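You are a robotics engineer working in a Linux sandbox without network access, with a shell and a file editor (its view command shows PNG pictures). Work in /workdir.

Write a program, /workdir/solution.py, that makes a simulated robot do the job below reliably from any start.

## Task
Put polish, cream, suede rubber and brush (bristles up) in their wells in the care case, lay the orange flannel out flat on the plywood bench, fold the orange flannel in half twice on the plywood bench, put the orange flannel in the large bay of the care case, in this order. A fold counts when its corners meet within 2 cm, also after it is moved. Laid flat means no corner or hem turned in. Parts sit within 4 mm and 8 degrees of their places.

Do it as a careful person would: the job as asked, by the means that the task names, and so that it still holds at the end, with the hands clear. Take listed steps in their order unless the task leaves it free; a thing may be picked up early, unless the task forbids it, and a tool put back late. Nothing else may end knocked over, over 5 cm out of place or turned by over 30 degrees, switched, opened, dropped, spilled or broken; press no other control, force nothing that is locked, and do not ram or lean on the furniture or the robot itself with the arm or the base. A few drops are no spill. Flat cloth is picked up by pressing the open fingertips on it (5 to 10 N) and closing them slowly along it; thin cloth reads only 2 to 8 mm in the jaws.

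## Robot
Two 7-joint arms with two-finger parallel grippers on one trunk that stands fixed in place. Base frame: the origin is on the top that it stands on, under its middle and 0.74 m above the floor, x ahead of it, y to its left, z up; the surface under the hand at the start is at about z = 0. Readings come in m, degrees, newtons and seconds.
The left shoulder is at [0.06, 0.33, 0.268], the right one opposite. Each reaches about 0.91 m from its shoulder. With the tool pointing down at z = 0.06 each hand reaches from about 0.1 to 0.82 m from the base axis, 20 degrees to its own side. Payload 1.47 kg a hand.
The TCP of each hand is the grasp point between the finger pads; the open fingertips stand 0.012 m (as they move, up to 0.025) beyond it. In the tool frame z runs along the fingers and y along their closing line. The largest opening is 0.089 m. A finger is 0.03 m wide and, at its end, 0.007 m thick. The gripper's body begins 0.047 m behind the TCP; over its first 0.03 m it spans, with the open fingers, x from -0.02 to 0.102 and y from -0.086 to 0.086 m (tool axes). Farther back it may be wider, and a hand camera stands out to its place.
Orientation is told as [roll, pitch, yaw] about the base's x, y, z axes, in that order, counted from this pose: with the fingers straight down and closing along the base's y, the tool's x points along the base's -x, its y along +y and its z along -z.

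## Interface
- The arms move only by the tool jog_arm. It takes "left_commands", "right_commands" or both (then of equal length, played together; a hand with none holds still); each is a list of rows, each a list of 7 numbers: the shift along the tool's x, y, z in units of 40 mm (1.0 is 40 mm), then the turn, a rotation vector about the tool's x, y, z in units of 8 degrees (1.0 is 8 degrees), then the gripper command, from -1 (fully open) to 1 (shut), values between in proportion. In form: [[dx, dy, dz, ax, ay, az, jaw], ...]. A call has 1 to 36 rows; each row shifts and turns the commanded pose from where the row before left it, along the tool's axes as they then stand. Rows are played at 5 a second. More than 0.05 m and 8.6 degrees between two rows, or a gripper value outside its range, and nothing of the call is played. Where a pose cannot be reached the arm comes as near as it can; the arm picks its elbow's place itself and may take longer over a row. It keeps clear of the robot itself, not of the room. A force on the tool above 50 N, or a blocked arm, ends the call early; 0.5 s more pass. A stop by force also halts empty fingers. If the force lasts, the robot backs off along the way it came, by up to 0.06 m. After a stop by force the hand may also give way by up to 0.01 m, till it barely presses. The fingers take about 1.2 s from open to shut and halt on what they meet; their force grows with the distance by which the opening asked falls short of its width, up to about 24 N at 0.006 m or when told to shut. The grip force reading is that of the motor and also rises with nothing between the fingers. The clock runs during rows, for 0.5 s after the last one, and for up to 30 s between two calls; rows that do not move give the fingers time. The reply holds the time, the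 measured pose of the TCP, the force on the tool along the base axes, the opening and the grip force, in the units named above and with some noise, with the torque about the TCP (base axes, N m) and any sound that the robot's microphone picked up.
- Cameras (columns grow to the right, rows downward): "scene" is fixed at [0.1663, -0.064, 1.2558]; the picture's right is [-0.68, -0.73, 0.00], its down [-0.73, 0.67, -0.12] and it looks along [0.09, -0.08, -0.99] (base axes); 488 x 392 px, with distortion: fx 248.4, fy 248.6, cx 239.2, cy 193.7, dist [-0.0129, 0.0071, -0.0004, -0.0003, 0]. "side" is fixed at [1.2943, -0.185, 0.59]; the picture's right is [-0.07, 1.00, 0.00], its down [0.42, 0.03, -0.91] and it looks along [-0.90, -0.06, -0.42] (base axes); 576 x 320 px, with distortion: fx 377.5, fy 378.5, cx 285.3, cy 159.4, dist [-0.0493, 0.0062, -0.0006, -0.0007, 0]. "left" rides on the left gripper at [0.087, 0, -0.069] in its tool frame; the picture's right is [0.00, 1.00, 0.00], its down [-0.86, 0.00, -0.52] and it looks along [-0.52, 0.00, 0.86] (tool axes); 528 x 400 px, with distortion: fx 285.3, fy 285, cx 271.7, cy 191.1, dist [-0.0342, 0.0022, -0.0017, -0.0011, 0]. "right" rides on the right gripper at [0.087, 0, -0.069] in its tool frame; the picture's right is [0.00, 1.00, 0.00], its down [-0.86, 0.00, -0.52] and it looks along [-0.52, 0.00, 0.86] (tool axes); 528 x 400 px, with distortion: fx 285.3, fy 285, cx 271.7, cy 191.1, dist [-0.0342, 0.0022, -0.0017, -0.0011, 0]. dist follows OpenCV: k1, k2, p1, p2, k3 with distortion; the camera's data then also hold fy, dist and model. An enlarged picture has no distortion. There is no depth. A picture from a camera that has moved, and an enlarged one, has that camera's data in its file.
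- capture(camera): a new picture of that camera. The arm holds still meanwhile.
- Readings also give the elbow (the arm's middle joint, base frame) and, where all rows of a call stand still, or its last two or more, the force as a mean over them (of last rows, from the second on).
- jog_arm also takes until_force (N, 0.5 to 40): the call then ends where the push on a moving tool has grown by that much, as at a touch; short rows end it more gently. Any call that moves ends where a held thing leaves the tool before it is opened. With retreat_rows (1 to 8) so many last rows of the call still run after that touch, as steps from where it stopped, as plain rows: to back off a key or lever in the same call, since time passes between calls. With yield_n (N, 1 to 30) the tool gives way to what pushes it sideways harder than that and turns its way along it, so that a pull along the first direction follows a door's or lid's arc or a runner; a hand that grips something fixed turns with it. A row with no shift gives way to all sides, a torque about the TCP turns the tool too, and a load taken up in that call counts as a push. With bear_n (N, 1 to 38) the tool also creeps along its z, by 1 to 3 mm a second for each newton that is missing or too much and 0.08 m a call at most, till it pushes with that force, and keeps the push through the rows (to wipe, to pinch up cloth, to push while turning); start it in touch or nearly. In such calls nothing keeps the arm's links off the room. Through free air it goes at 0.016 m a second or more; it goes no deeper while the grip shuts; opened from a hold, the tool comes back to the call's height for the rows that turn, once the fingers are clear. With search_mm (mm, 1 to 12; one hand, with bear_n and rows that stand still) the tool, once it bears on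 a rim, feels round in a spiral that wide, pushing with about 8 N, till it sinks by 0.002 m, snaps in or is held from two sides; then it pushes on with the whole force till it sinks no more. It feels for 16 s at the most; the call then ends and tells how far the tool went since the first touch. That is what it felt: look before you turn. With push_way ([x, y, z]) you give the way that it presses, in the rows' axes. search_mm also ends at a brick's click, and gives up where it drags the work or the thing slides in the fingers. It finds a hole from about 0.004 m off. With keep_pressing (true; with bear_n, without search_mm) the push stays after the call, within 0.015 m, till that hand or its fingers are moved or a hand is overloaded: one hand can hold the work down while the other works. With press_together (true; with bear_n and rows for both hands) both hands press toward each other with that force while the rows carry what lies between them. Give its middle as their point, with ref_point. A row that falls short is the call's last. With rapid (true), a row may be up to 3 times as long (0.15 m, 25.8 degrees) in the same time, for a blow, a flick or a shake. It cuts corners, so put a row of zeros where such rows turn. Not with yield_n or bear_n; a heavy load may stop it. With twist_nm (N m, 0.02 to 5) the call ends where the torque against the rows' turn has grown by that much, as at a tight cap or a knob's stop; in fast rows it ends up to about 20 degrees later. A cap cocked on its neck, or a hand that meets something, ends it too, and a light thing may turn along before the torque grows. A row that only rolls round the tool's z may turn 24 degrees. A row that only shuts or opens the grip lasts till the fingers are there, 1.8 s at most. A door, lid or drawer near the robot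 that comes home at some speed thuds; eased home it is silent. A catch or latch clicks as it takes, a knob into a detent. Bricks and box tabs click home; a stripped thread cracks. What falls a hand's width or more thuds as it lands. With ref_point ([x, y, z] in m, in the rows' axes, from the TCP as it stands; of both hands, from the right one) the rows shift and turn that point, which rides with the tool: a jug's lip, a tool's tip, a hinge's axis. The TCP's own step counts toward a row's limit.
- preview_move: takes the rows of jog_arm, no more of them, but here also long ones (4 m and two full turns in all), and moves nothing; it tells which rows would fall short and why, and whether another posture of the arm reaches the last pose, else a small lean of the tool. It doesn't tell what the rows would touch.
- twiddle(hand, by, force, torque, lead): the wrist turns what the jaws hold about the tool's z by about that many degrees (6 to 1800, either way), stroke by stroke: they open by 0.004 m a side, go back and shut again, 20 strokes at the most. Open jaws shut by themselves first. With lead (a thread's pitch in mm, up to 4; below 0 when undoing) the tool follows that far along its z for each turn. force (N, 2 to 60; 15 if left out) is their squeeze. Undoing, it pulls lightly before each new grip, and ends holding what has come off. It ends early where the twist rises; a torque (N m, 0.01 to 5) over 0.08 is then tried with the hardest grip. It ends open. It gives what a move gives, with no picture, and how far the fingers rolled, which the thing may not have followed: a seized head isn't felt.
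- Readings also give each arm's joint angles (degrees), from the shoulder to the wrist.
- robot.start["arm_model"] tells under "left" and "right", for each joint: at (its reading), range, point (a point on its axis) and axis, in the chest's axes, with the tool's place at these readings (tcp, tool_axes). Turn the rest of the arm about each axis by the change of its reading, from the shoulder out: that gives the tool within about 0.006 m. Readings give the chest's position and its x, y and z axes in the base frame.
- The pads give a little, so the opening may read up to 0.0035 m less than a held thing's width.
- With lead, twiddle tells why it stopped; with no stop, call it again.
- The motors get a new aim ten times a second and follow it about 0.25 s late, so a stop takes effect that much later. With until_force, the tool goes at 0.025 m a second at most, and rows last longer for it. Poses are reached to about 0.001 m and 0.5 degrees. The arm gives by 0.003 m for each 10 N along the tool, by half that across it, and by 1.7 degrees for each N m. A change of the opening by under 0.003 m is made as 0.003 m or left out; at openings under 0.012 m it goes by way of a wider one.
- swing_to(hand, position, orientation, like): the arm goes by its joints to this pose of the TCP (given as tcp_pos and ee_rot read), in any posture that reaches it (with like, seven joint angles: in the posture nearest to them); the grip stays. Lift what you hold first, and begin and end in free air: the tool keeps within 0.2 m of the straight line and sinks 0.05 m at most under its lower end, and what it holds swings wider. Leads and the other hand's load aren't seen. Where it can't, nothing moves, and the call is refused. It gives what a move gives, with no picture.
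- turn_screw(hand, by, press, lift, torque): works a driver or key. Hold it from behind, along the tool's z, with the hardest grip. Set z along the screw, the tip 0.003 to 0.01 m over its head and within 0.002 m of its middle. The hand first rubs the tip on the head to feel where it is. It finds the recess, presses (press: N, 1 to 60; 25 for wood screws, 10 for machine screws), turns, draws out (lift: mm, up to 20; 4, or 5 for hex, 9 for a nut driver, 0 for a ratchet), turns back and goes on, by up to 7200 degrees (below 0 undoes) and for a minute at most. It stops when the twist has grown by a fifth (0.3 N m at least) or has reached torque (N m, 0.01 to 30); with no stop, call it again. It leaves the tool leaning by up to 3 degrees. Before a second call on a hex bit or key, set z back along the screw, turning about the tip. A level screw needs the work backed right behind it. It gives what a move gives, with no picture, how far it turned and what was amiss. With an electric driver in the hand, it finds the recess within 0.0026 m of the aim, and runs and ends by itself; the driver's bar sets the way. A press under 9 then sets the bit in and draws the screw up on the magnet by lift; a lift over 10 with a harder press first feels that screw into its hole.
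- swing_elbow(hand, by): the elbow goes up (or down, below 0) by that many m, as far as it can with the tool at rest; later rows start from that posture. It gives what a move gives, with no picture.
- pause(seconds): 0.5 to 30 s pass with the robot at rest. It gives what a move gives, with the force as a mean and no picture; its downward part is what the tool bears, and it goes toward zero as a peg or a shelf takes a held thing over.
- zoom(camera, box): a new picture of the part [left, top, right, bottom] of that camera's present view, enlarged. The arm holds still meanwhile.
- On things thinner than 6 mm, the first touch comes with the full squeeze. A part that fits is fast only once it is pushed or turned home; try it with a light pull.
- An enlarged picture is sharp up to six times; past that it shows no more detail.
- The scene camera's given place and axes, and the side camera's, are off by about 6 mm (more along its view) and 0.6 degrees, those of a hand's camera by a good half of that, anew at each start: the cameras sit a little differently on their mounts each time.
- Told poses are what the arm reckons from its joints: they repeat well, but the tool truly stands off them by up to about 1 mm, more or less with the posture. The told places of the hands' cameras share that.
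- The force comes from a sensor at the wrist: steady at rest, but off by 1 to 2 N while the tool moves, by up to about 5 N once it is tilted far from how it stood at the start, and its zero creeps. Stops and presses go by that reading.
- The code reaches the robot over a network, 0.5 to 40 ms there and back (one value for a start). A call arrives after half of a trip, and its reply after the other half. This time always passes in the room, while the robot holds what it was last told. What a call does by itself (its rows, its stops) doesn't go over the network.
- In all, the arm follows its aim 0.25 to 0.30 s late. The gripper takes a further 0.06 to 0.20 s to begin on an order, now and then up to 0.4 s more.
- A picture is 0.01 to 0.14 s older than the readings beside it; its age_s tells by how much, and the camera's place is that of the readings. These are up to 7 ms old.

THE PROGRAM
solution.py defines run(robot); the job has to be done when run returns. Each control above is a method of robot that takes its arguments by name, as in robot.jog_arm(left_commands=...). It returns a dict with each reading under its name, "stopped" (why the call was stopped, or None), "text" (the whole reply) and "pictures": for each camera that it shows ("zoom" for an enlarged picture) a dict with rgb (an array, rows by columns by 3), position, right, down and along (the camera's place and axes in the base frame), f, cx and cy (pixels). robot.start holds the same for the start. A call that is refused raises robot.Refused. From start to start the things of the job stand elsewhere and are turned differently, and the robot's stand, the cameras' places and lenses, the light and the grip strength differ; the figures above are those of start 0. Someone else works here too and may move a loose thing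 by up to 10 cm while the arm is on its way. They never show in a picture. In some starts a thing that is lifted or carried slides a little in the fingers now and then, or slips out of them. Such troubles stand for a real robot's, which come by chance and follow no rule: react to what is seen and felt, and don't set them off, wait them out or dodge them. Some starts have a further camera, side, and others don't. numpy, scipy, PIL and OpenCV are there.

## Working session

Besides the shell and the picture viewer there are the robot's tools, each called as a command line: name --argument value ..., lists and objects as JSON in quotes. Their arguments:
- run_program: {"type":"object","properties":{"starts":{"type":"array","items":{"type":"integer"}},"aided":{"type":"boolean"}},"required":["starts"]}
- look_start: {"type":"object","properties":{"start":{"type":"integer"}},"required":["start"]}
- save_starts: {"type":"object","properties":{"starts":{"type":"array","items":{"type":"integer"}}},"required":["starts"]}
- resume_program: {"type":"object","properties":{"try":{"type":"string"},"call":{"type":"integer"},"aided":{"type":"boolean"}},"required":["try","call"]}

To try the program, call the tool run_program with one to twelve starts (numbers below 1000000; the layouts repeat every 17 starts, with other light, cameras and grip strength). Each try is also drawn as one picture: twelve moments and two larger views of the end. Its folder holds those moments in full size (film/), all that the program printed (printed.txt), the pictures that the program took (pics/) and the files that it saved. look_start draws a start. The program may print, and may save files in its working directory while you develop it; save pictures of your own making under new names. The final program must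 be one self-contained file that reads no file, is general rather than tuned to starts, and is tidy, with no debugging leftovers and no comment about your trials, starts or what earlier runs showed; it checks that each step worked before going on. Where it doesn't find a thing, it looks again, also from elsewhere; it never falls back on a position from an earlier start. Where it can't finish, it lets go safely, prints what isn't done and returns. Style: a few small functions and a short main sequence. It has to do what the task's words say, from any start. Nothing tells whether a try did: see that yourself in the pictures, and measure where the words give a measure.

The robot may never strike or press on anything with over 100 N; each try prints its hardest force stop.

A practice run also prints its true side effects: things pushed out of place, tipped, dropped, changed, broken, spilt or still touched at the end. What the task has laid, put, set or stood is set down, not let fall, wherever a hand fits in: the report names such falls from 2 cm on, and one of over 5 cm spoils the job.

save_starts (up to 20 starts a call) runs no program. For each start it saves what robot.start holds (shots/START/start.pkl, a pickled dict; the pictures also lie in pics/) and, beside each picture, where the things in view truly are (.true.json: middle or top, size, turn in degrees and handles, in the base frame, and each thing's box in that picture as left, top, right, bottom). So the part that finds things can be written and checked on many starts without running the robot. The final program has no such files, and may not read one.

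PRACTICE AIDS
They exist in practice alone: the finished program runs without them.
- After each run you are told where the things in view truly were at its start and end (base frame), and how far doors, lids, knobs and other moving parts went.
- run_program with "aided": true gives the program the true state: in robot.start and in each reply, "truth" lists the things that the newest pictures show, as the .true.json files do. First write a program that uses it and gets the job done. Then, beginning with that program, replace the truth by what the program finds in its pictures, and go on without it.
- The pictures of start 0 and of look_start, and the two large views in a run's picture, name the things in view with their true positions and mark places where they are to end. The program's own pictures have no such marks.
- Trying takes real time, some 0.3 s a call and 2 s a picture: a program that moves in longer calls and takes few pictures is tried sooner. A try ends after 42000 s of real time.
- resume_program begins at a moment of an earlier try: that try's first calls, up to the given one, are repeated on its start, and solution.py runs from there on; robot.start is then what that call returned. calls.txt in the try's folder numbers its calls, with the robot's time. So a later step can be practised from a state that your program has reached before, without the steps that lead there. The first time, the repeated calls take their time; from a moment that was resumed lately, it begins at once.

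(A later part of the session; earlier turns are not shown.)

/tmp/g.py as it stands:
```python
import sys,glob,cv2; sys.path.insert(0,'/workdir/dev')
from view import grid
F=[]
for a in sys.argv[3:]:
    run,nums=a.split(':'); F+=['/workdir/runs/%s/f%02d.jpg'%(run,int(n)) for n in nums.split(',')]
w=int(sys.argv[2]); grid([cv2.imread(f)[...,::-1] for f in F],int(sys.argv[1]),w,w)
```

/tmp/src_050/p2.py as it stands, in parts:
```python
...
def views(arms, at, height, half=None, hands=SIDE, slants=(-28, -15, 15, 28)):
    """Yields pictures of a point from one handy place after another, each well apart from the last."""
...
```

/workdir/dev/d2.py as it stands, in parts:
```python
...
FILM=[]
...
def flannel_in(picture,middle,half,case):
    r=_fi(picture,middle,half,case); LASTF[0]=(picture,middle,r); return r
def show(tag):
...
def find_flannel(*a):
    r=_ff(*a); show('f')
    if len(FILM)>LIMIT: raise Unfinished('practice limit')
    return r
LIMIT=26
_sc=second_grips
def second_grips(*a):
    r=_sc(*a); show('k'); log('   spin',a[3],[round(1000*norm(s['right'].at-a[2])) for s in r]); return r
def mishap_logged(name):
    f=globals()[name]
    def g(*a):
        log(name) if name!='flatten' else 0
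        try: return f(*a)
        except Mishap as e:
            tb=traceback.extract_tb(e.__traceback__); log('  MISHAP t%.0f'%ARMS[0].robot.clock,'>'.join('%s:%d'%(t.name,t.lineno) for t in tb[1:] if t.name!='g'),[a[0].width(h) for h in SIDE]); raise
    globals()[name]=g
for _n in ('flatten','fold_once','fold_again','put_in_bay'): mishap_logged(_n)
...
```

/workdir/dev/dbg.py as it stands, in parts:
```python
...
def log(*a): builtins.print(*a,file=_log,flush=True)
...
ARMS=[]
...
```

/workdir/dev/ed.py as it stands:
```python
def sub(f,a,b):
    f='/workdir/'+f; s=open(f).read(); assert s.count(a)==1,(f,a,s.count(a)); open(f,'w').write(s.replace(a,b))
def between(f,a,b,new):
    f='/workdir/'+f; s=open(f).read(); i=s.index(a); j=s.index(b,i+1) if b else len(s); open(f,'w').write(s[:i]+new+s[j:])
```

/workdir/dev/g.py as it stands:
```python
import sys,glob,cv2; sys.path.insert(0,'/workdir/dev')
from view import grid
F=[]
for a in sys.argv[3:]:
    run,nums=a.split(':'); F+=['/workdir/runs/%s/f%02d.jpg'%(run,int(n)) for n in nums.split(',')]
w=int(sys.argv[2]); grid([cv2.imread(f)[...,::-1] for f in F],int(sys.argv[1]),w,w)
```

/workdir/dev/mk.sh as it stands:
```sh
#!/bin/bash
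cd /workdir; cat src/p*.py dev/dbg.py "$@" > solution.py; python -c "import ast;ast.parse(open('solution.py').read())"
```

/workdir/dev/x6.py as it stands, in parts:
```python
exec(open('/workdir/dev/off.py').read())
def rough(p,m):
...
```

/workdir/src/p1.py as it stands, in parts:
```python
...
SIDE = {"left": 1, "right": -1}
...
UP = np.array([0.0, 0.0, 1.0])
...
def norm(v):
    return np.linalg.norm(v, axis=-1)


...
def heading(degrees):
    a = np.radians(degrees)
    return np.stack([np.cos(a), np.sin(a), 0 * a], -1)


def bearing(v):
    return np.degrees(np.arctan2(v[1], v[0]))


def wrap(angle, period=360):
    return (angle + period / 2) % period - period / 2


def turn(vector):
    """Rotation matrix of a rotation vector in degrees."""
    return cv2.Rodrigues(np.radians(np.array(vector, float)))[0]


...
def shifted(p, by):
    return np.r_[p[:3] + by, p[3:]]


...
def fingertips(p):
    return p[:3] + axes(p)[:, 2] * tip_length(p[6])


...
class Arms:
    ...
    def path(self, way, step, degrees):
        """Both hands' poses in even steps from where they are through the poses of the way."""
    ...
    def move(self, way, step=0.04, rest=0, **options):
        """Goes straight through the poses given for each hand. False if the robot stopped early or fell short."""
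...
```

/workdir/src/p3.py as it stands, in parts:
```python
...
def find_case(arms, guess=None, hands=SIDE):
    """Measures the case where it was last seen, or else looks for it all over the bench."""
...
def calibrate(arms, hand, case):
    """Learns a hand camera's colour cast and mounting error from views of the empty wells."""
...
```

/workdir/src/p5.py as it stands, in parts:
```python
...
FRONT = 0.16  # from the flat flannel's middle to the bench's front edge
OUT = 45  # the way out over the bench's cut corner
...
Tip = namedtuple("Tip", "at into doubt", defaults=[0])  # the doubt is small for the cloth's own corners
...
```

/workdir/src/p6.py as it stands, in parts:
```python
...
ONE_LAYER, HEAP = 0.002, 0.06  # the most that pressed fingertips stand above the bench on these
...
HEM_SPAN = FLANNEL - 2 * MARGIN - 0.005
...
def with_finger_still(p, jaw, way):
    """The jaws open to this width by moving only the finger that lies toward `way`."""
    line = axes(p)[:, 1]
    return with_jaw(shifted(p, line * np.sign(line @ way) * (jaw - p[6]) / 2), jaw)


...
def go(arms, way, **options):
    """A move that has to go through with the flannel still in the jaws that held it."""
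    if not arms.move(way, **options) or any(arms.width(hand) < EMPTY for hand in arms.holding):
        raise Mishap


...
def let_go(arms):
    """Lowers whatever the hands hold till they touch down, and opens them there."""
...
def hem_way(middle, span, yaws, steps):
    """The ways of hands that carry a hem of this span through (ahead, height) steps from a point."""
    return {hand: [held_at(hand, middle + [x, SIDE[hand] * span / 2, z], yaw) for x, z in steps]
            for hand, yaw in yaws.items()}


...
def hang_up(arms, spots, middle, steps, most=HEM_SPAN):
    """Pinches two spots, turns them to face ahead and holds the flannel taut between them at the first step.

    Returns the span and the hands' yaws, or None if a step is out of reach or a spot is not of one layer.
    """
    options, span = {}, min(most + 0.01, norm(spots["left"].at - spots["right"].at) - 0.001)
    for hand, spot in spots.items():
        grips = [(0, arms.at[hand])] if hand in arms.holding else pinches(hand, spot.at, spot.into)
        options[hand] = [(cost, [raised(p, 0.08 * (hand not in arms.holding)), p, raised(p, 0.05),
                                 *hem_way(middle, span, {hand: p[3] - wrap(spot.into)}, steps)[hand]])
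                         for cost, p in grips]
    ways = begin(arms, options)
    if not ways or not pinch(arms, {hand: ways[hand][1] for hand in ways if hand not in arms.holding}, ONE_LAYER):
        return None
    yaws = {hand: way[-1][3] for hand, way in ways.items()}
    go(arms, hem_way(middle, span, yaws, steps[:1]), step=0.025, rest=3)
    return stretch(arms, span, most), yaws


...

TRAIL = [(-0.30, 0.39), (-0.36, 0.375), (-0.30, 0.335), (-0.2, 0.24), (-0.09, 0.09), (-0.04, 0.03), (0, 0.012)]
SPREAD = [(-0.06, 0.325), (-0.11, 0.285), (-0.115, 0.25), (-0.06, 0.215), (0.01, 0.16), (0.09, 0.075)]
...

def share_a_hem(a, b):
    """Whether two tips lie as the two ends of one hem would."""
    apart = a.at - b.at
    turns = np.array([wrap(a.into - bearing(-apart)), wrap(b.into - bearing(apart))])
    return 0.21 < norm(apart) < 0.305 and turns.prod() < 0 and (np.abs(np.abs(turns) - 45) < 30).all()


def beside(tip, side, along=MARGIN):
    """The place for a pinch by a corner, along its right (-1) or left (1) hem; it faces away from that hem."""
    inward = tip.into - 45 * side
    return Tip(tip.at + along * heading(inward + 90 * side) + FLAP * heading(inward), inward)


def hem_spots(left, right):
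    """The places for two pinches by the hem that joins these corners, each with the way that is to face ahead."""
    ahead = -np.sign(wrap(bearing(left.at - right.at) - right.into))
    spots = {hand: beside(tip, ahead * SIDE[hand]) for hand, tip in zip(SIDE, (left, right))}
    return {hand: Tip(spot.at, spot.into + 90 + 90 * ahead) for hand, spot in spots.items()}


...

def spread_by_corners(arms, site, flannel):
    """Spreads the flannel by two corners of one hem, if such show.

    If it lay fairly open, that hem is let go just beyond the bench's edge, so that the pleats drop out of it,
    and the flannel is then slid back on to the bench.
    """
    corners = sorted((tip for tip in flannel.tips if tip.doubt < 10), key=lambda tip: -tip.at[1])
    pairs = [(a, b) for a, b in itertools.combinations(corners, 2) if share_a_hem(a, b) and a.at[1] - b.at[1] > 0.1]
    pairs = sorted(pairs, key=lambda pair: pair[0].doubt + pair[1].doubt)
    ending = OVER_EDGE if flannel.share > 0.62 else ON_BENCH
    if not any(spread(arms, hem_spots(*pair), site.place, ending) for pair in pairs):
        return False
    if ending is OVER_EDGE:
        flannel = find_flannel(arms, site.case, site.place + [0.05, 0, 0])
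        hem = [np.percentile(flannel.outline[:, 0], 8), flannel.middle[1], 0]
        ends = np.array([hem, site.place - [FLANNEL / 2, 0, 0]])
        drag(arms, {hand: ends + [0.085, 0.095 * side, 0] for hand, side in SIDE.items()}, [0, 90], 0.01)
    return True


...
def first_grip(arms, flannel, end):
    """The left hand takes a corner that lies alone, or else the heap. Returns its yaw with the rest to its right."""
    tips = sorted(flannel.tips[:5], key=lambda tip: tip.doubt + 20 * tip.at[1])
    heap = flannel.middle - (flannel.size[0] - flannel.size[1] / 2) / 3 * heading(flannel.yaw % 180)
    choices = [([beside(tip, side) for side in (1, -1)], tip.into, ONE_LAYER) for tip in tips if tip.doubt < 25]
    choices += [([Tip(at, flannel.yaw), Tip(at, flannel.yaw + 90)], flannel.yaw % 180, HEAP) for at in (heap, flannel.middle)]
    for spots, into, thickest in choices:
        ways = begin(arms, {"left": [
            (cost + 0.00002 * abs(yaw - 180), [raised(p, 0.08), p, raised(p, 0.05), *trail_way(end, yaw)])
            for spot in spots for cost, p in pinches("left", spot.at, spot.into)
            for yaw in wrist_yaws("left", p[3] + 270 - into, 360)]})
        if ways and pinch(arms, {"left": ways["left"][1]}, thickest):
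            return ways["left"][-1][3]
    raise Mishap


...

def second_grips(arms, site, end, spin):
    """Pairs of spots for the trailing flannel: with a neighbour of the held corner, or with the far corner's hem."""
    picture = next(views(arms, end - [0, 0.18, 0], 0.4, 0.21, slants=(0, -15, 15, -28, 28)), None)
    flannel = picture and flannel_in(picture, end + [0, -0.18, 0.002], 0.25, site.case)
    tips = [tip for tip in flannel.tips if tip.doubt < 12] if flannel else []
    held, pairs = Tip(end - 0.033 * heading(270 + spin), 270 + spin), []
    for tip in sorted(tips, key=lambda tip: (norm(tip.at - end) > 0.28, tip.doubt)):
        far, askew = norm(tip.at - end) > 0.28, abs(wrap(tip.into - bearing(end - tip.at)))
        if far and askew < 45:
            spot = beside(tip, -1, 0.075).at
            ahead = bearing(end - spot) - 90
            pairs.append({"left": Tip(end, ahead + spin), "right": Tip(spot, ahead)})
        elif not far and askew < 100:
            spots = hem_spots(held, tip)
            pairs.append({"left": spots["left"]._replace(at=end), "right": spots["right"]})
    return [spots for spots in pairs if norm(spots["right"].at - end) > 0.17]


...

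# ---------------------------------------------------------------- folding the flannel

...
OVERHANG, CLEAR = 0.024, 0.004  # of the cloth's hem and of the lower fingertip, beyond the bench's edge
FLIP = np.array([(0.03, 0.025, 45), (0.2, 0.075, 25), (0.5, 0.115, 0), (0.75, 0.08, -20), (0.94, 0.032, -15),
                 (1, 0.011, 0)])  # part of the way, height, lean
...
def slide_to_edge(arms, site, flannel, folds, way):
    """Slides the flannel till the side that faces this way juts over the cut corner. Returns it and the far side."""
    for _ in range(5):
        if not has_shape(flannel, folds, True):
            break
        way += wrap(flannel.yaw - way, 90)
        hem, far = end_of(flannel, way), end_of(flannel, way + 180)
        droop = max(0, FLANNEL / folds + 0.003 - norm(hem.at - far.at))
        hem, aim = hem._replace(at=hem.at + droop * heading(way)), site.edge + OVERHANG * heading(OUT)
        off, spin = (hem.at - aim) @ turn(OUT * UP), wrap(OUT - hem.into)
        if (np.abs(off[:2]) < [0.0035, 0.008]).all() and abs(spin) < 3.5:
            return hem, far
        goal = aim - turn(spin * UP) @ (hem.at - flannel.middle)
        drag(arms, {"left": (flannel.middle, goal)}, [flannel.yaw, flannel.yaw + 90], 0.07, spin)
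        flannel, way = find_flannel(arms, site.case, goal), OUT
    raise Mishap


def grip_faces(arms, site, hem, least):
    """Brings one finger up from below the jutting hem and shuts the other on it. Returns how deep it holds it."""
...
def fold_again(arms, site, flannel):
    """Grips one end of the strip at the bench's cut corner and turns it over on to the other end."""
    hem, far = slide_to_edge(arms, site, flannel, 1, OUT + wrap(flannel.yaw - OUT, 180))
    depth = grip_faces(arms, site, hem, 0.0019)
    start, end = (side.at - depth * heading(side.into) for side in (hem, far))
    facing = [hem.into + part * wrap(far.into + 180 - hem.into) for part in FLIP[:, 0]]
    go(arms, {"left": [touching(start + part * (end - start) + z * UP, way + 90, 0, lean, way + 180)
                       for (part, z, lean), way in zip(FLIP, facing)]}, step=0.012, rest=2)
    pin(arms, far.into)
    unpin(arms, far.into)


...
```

View /tmp/m.png

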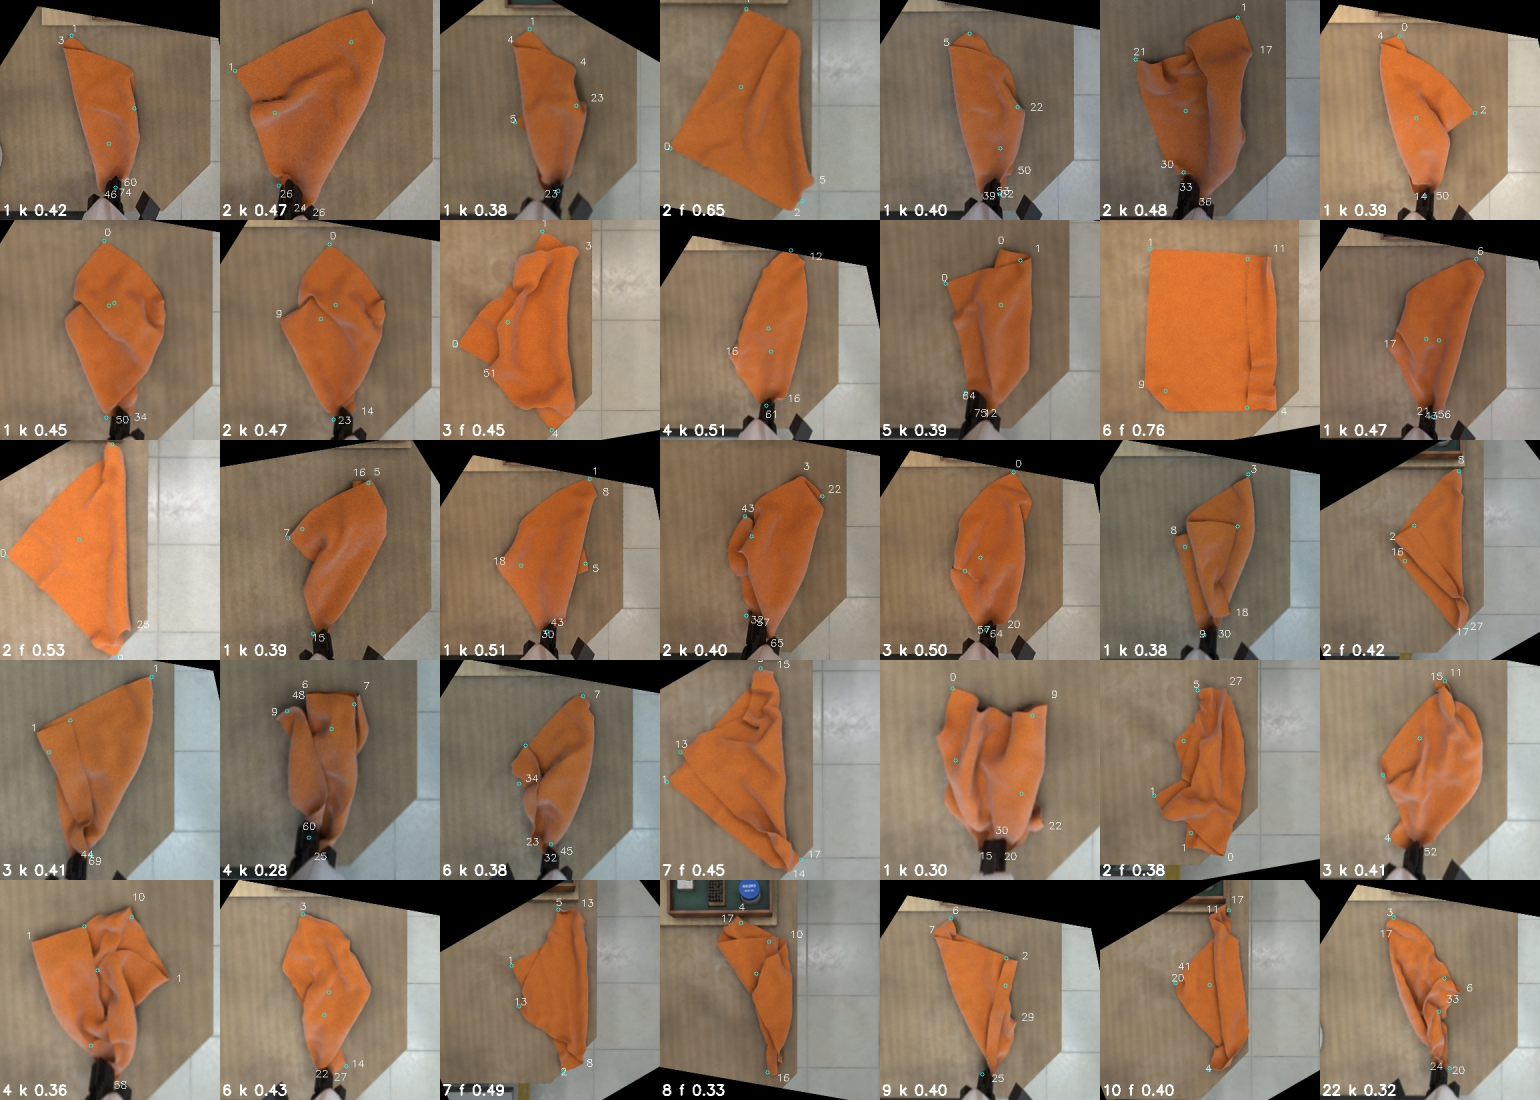

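```bash
cd /workdir; cp -r src /tmp/src_052; cat dev/ed.py; tail -12 dev/x7.py; tail -32 src/p4.py; python dev/g.py 5 320 052_start13:5,6,7,8,9 052_start14:15,16,17,18,19 052_start4:7,8,9,10,13
```

```text
def sub(f,a,b):
    f='/workdir/'+f; s=open(f).read(); assert s.count(a)==1,(f,a,s.count(a)); open(f,'w').write(s.replace(a,b))
def between(f,a,b,new):
    f='/workdir/'+f; s=open(f).read(); i=s.index(a); j=s.index(b,i+1) if b else len(s); open(f,'w').write(s[:i]+new+s[j:])
        for d in (0,180,0,90,270,90):
            Y=[y for y in wrist_yaws('left',y0+d,360) if way_room({'left':trail_way(end,y)},2)>-0.005]
            if not Y: Y=[y for e in (25,-25) for y in wrist_yaws('left',y0+d+e,360) if way_room({'left':trail_way(end,y)},2)>-0.005]
            if not Y: log('   no yaw',d); continue
            w=trail_way(end,Y[0]); arms.travel({})
            go(arms,{'left':[raised(arms.at['left'],0.03),w[0]]},step=0.025,rest=3)
            if d in (0,90): keep(arms.robot.zoom(camera='scene',box=[150,20,350,180])['pictures']['zoom']['rgb'],'hang')
            log('    hang',((corners()-fingertips(arms.at['left']))*100).round().astype(int).tolist())
            go(arms,{'left':w[1:]},step=0.02); look_trail(arms,site,end,'d%d'%d)
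        let_go(arms); return
      except Mishap: log('  MISHAP'); let_go(arms)
LIMIT=60
    """Seats a part in its well, first standing it up in the large bay if need be. Returns the case's place."""
    doubted = None
    for _ in range(12):
        part = parts[name]
        if is_seated(name, part, case) or is_seated(name, part, case := find_case(arms, case)):
            return case
        to_well, targets = targets_for(name, part[1], case)
        things = solids(case, {other: place for other, place in parts.items() if other != name})
        hand, grip, release, width = approach(arms, name, carry_plans(name, part, targets, things))
        unmoved = doubted is not None and norm(doubted - part[0]) < 0.004
        if not (unmoved or still_there(arms.picture(hand), name, part)):
            doubted = part[0]
        elif pick(arms, hand, grip, width):
            let_go = set_down(arms, hand, grip, release, case if to_well else None)
            parts[name] = np.r_[fingertips(let_go)[:2], 0.03], part[1]
        parts[name] = find_part(arms, name, parts, case)
    raise Unfinished(f"the {name} is not in its well")


def pack_parts(arms):
    """Finds the case and the parts and seats them in the task's order. Returns the case's place."""
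    case = find_case(arms)
    for hand in SIDE:
        calibrate(arms, hand, case)
    parts = {}
    for name in WELLS:
        parts[name] = find_part(arms, name, parts, case)
    for name in WELLS:
        case = pack(arms, name, parts, case)
    return case
```

View /tmp/m.png

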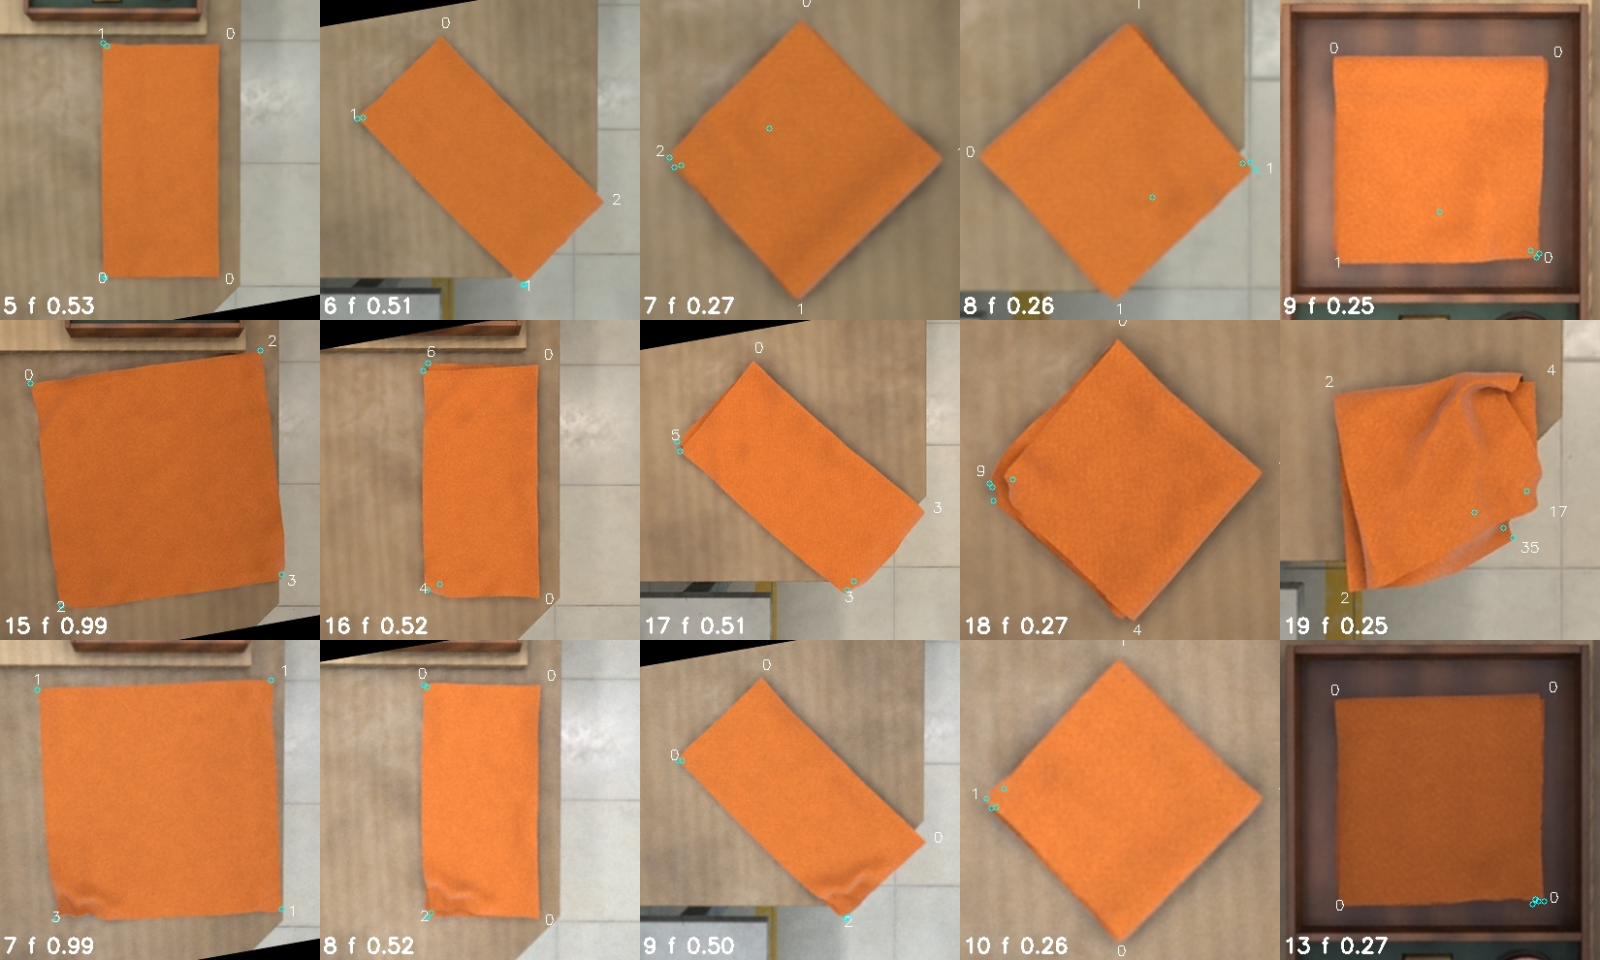

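```bash
cd /workdir; cat > /tmp/e.py <<'E'
import sys; sys.path.insert(0,'/workdir/dev')
from ed import *
f='src/p6.py'
sub(f,"*hem_way(middle, span, {hand: p[3] - wrap(spot.into)}, steps)[hand]])","*hem_way(middle, span, {hand: p[3] - spot.into}, steps)[hand]])")
between(f,'TRAIL = [','def share_a_hem','''TRAIL = [(-0.33, 0.39), (-0.39, 0.375), (-0.26, 0.325), (-0.15, 0.25), (-0.05, 0.125), (0, 0.05)]
SPREAD = [(-0.06, 0.325), (-0.125, 0.285), (-0.13, 0.268), (-0.04, 0.232), (0.02, 0.195), (0.08, 0.14), (0.12, 0.075)]
ON_BENCH, OVER_EDGE = [(0.13, 0.025), (0.125, 0.008)], [(FRONT + 0.005, 0.025), (FRONT + 0.022, 0.004)]
FAIRLY_OPEN = 0.62  # of the flannel's area


''')
between(f,'def hem_spots','def spread_by_corners','''def hem_spot(tip, other):
    """The place for a pinch by the hem that runs from a corner to another point, and that hem's direction."""
    side = np.sign(wrap(bearing(other - tip.at) - tip.into))
    return beside(tip, side).at, tip.into + 45 * side


def hem_spots(left, right):
    """The places for two pinches by the hem that joins these corners, each with the way that is to face ahead."""
    spots = {"left": hem_spot(left, right.at), "right": hem_spot(right, left.at)}
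    return {hand: Tip(at, wrap(hem + 90 * SIDE[hand])) for hand, (at, hem) in spots.items()}


def spread(arms, spots, middle, ending, most=HEM_SPAN):
    """Lifts the flannel by two spots and draws it down over the bench; the hands that pinched it for this let go.

    The lower hem is dragged from its first touch on, so that it can't turn under. False if the spots can't be taken.
    """
    hands = [hand for hand in SIDE if hand not in arms.holding]
    hung = hang_up(arms, spots, middle, SPREAD + ending, most)
    if not hung:
        return False
    go(arms, hem_way(middle, *hung, np.multiply(SPREAD[1:], [1, min(1, 0.262 / hung[0])])), step=0.018)
    go(arms, hem_way(middle, *hung, ending), step=0.01)
    arms.holding -= set(hands)
    ways = {}
    for hand in hands:
        way = [with_finger_still(arms.at[hand], jaw, heading(0)) for jaw in (0.01, 0.02, 0.03, 0.04, 0.04)]
        ways[hand] = way + [shifted(way[-1], [0.012, 0, z]) for z in (0.02, 0.07)]
    arms.move(ways, step=0.015)
    return True


''')
sub(f,"flannel.share > 0.62 else","flannel.share > FAIRLY_OPEN else")
sub(f,'''    """The left hand takes a corner that lies alone, or else the heap. Returns its yaw with the rest to its right."""''',
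'''    """The left hand takes a corner that lies alone, or else the heap.

    Returns the yaw at which the rest of the cloth is to its right, and whether it has a corner.
    """''')
sub(f,'''            return ways["left"][-1][3]\n''','''            return ways["left"][-1][3], thickest == ONE_LAYER\n''')
between(f,'def second_grips','# ---------------------------------------------------------------- folding','''def second_grips(flannel, held):
    """Spots for the right hand: by a neighbour of the held corner, or else some way along a hem of the far corner."""
    spots = []
    for tip in sorted((tip for tip in flannel.tips if tip.doubt < 12), key=lambda tip: (norm(tip.at - held) > 0.28, tip.doubt)):
        far, askew = norm(tip.at - held) > 0.28, abs(wrap(tip.into - bearing(held - tip.at)))
        if far and askew < 45:
            spots += [(at, bearing(held - at)) for at in (beside(tip, side, 0.075).at for side in (-1, 1))]
        elif not far and askew < 100:
            spots.append(hem_spot(tip, held))
    return [Tip(at, wrap(line - 90)) for at, line in spots if norm(at - held) > 0.17]


def open_out(arms, site, end, yaw):
    """The left hand keeps its corner and the right takes what lies alone, again and again, till the flannel is open."""
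    spot, middle = site.place + [-0.01, 0.05, 0.002], site.place + [0, 0.035, 0]
    for spin in (90, 0, -90, 180, 0, 45, -45):
        picture = next(views(arms, spot, 0.4, 0.23, slants=(0, -15, 15, -28, 28)), None)
        flannel = picture and flannel_in(picture, spot, 0.25, site.case)
        if not flannel or flannel.share > FAIRLY_OPEN:
            return
        held = Tip(fingertips(arms.at["left"]), arms.at["left"][3] - yaw)
        if not any(spread(arms, {"left": held, "right": grip}, middle, ON_BENCH, 0.32)
                   for grip in second_grips(flannel, held.at)):
            trail(arms, end, yaw + spin)


def flatten(arms, site, flannel):
    """One try at laying the flannel flat: by two corners in view, or by one and what then shows of another."""
    if not spread_by_corners(arms, site, flannel):
        end = np.array([0.37, site.place[1] + 0.235, 0])
        yaw, by_corner = first_grip(arms, flannel, end)
        if trail(arms, end, yaw) and by_corner:
            open_out(arms, site, end, yaw)
        let_go(arms)


''')
sub(f,"        goal = aim - turn(spin * UP) @ (hem.at - flannel.middle)\n","        goal = aim - turn(spin * UP) @ (hem.at - flannel.middle) - 0.025 * (abs(spin) > 90) * heading(OUT)\n")
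sub(f,'''    depth = grip_faces(arms, site, hem, 0.0019)
    start, end = (side.at - depth * heading(side.into) for side in (hem, far))
''','''    hem, far = (side._replace(at=side.at + LOOSE_SIDE * heading(side.into + way)) for side, way in ((hem, 90), (far, -90)))
    depth = grip_faces(arms, site, hem, 0.0019)
    start, end = (side.at - depth * heading(side.into) for side in (hem, far))
''')
sub(f,"FLIP = np.array(","LOOSE_SIDE = 0.025  # from the middle of the strip's end toward its loose corners\nFLIP = np.array(")
f='dev/d2.py'
between(f,"_sc=second_grips","def mishap_logged",'''_sc=second_grips
def second_grips(*a):
    r=_sc(*a); show('k'); log('  ',[round(1000*norm(s.at-a[1])) for s in r]); return r
_trl=trail
def trail(arms,end,yaw):
    r=_trl(arms,end,yaw); log('   T%d'%(yaw-Y0[0]) if r else '   noT'); return r
Y0=[0]
_fg=first_grip
def first_grip(*a):
    r=_fg(*a); Y0[0]=r[0]; return r
''')
sub(f,"    if len(FILM)>LIMIT:","    if len(FILM)>LIMIT or ARMS[0].robot.clock>TMAX:")
sub(f,"LIMIT=26","LIMIT=40; TMAX=1500")
open('/workdir/dev/only.py','w').write('''TMAX=640
def pack_parts(arms):
    case=find_case(arms)
    for hand in SIDE: calibrate(arms,hand,case)
    return case
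''')
E
python /tmp/e.py; dev/mk.sh dev/d2.py dev/only.py; cat dev/cl.sh
```

```text
#!/bin/bash
# cl.sh RUN [grep -v pattern]: the cloth part of the logs
cd /workdir; for d in runs/$1_start*; do echo "== ${d##*_}"; (grep -q '^site' $d/log.txt && sed -n '/^site/,$p' $d/log.txt || tail -5 $d/log.txt) | sed 's/np.float64//g; s/array//g; s/<genexpr>:[0-9]*>//; s/ cast .*//; s/, /,/g' | grep -v -E "${2:-^zzz}" | cut -c1-150; done
```

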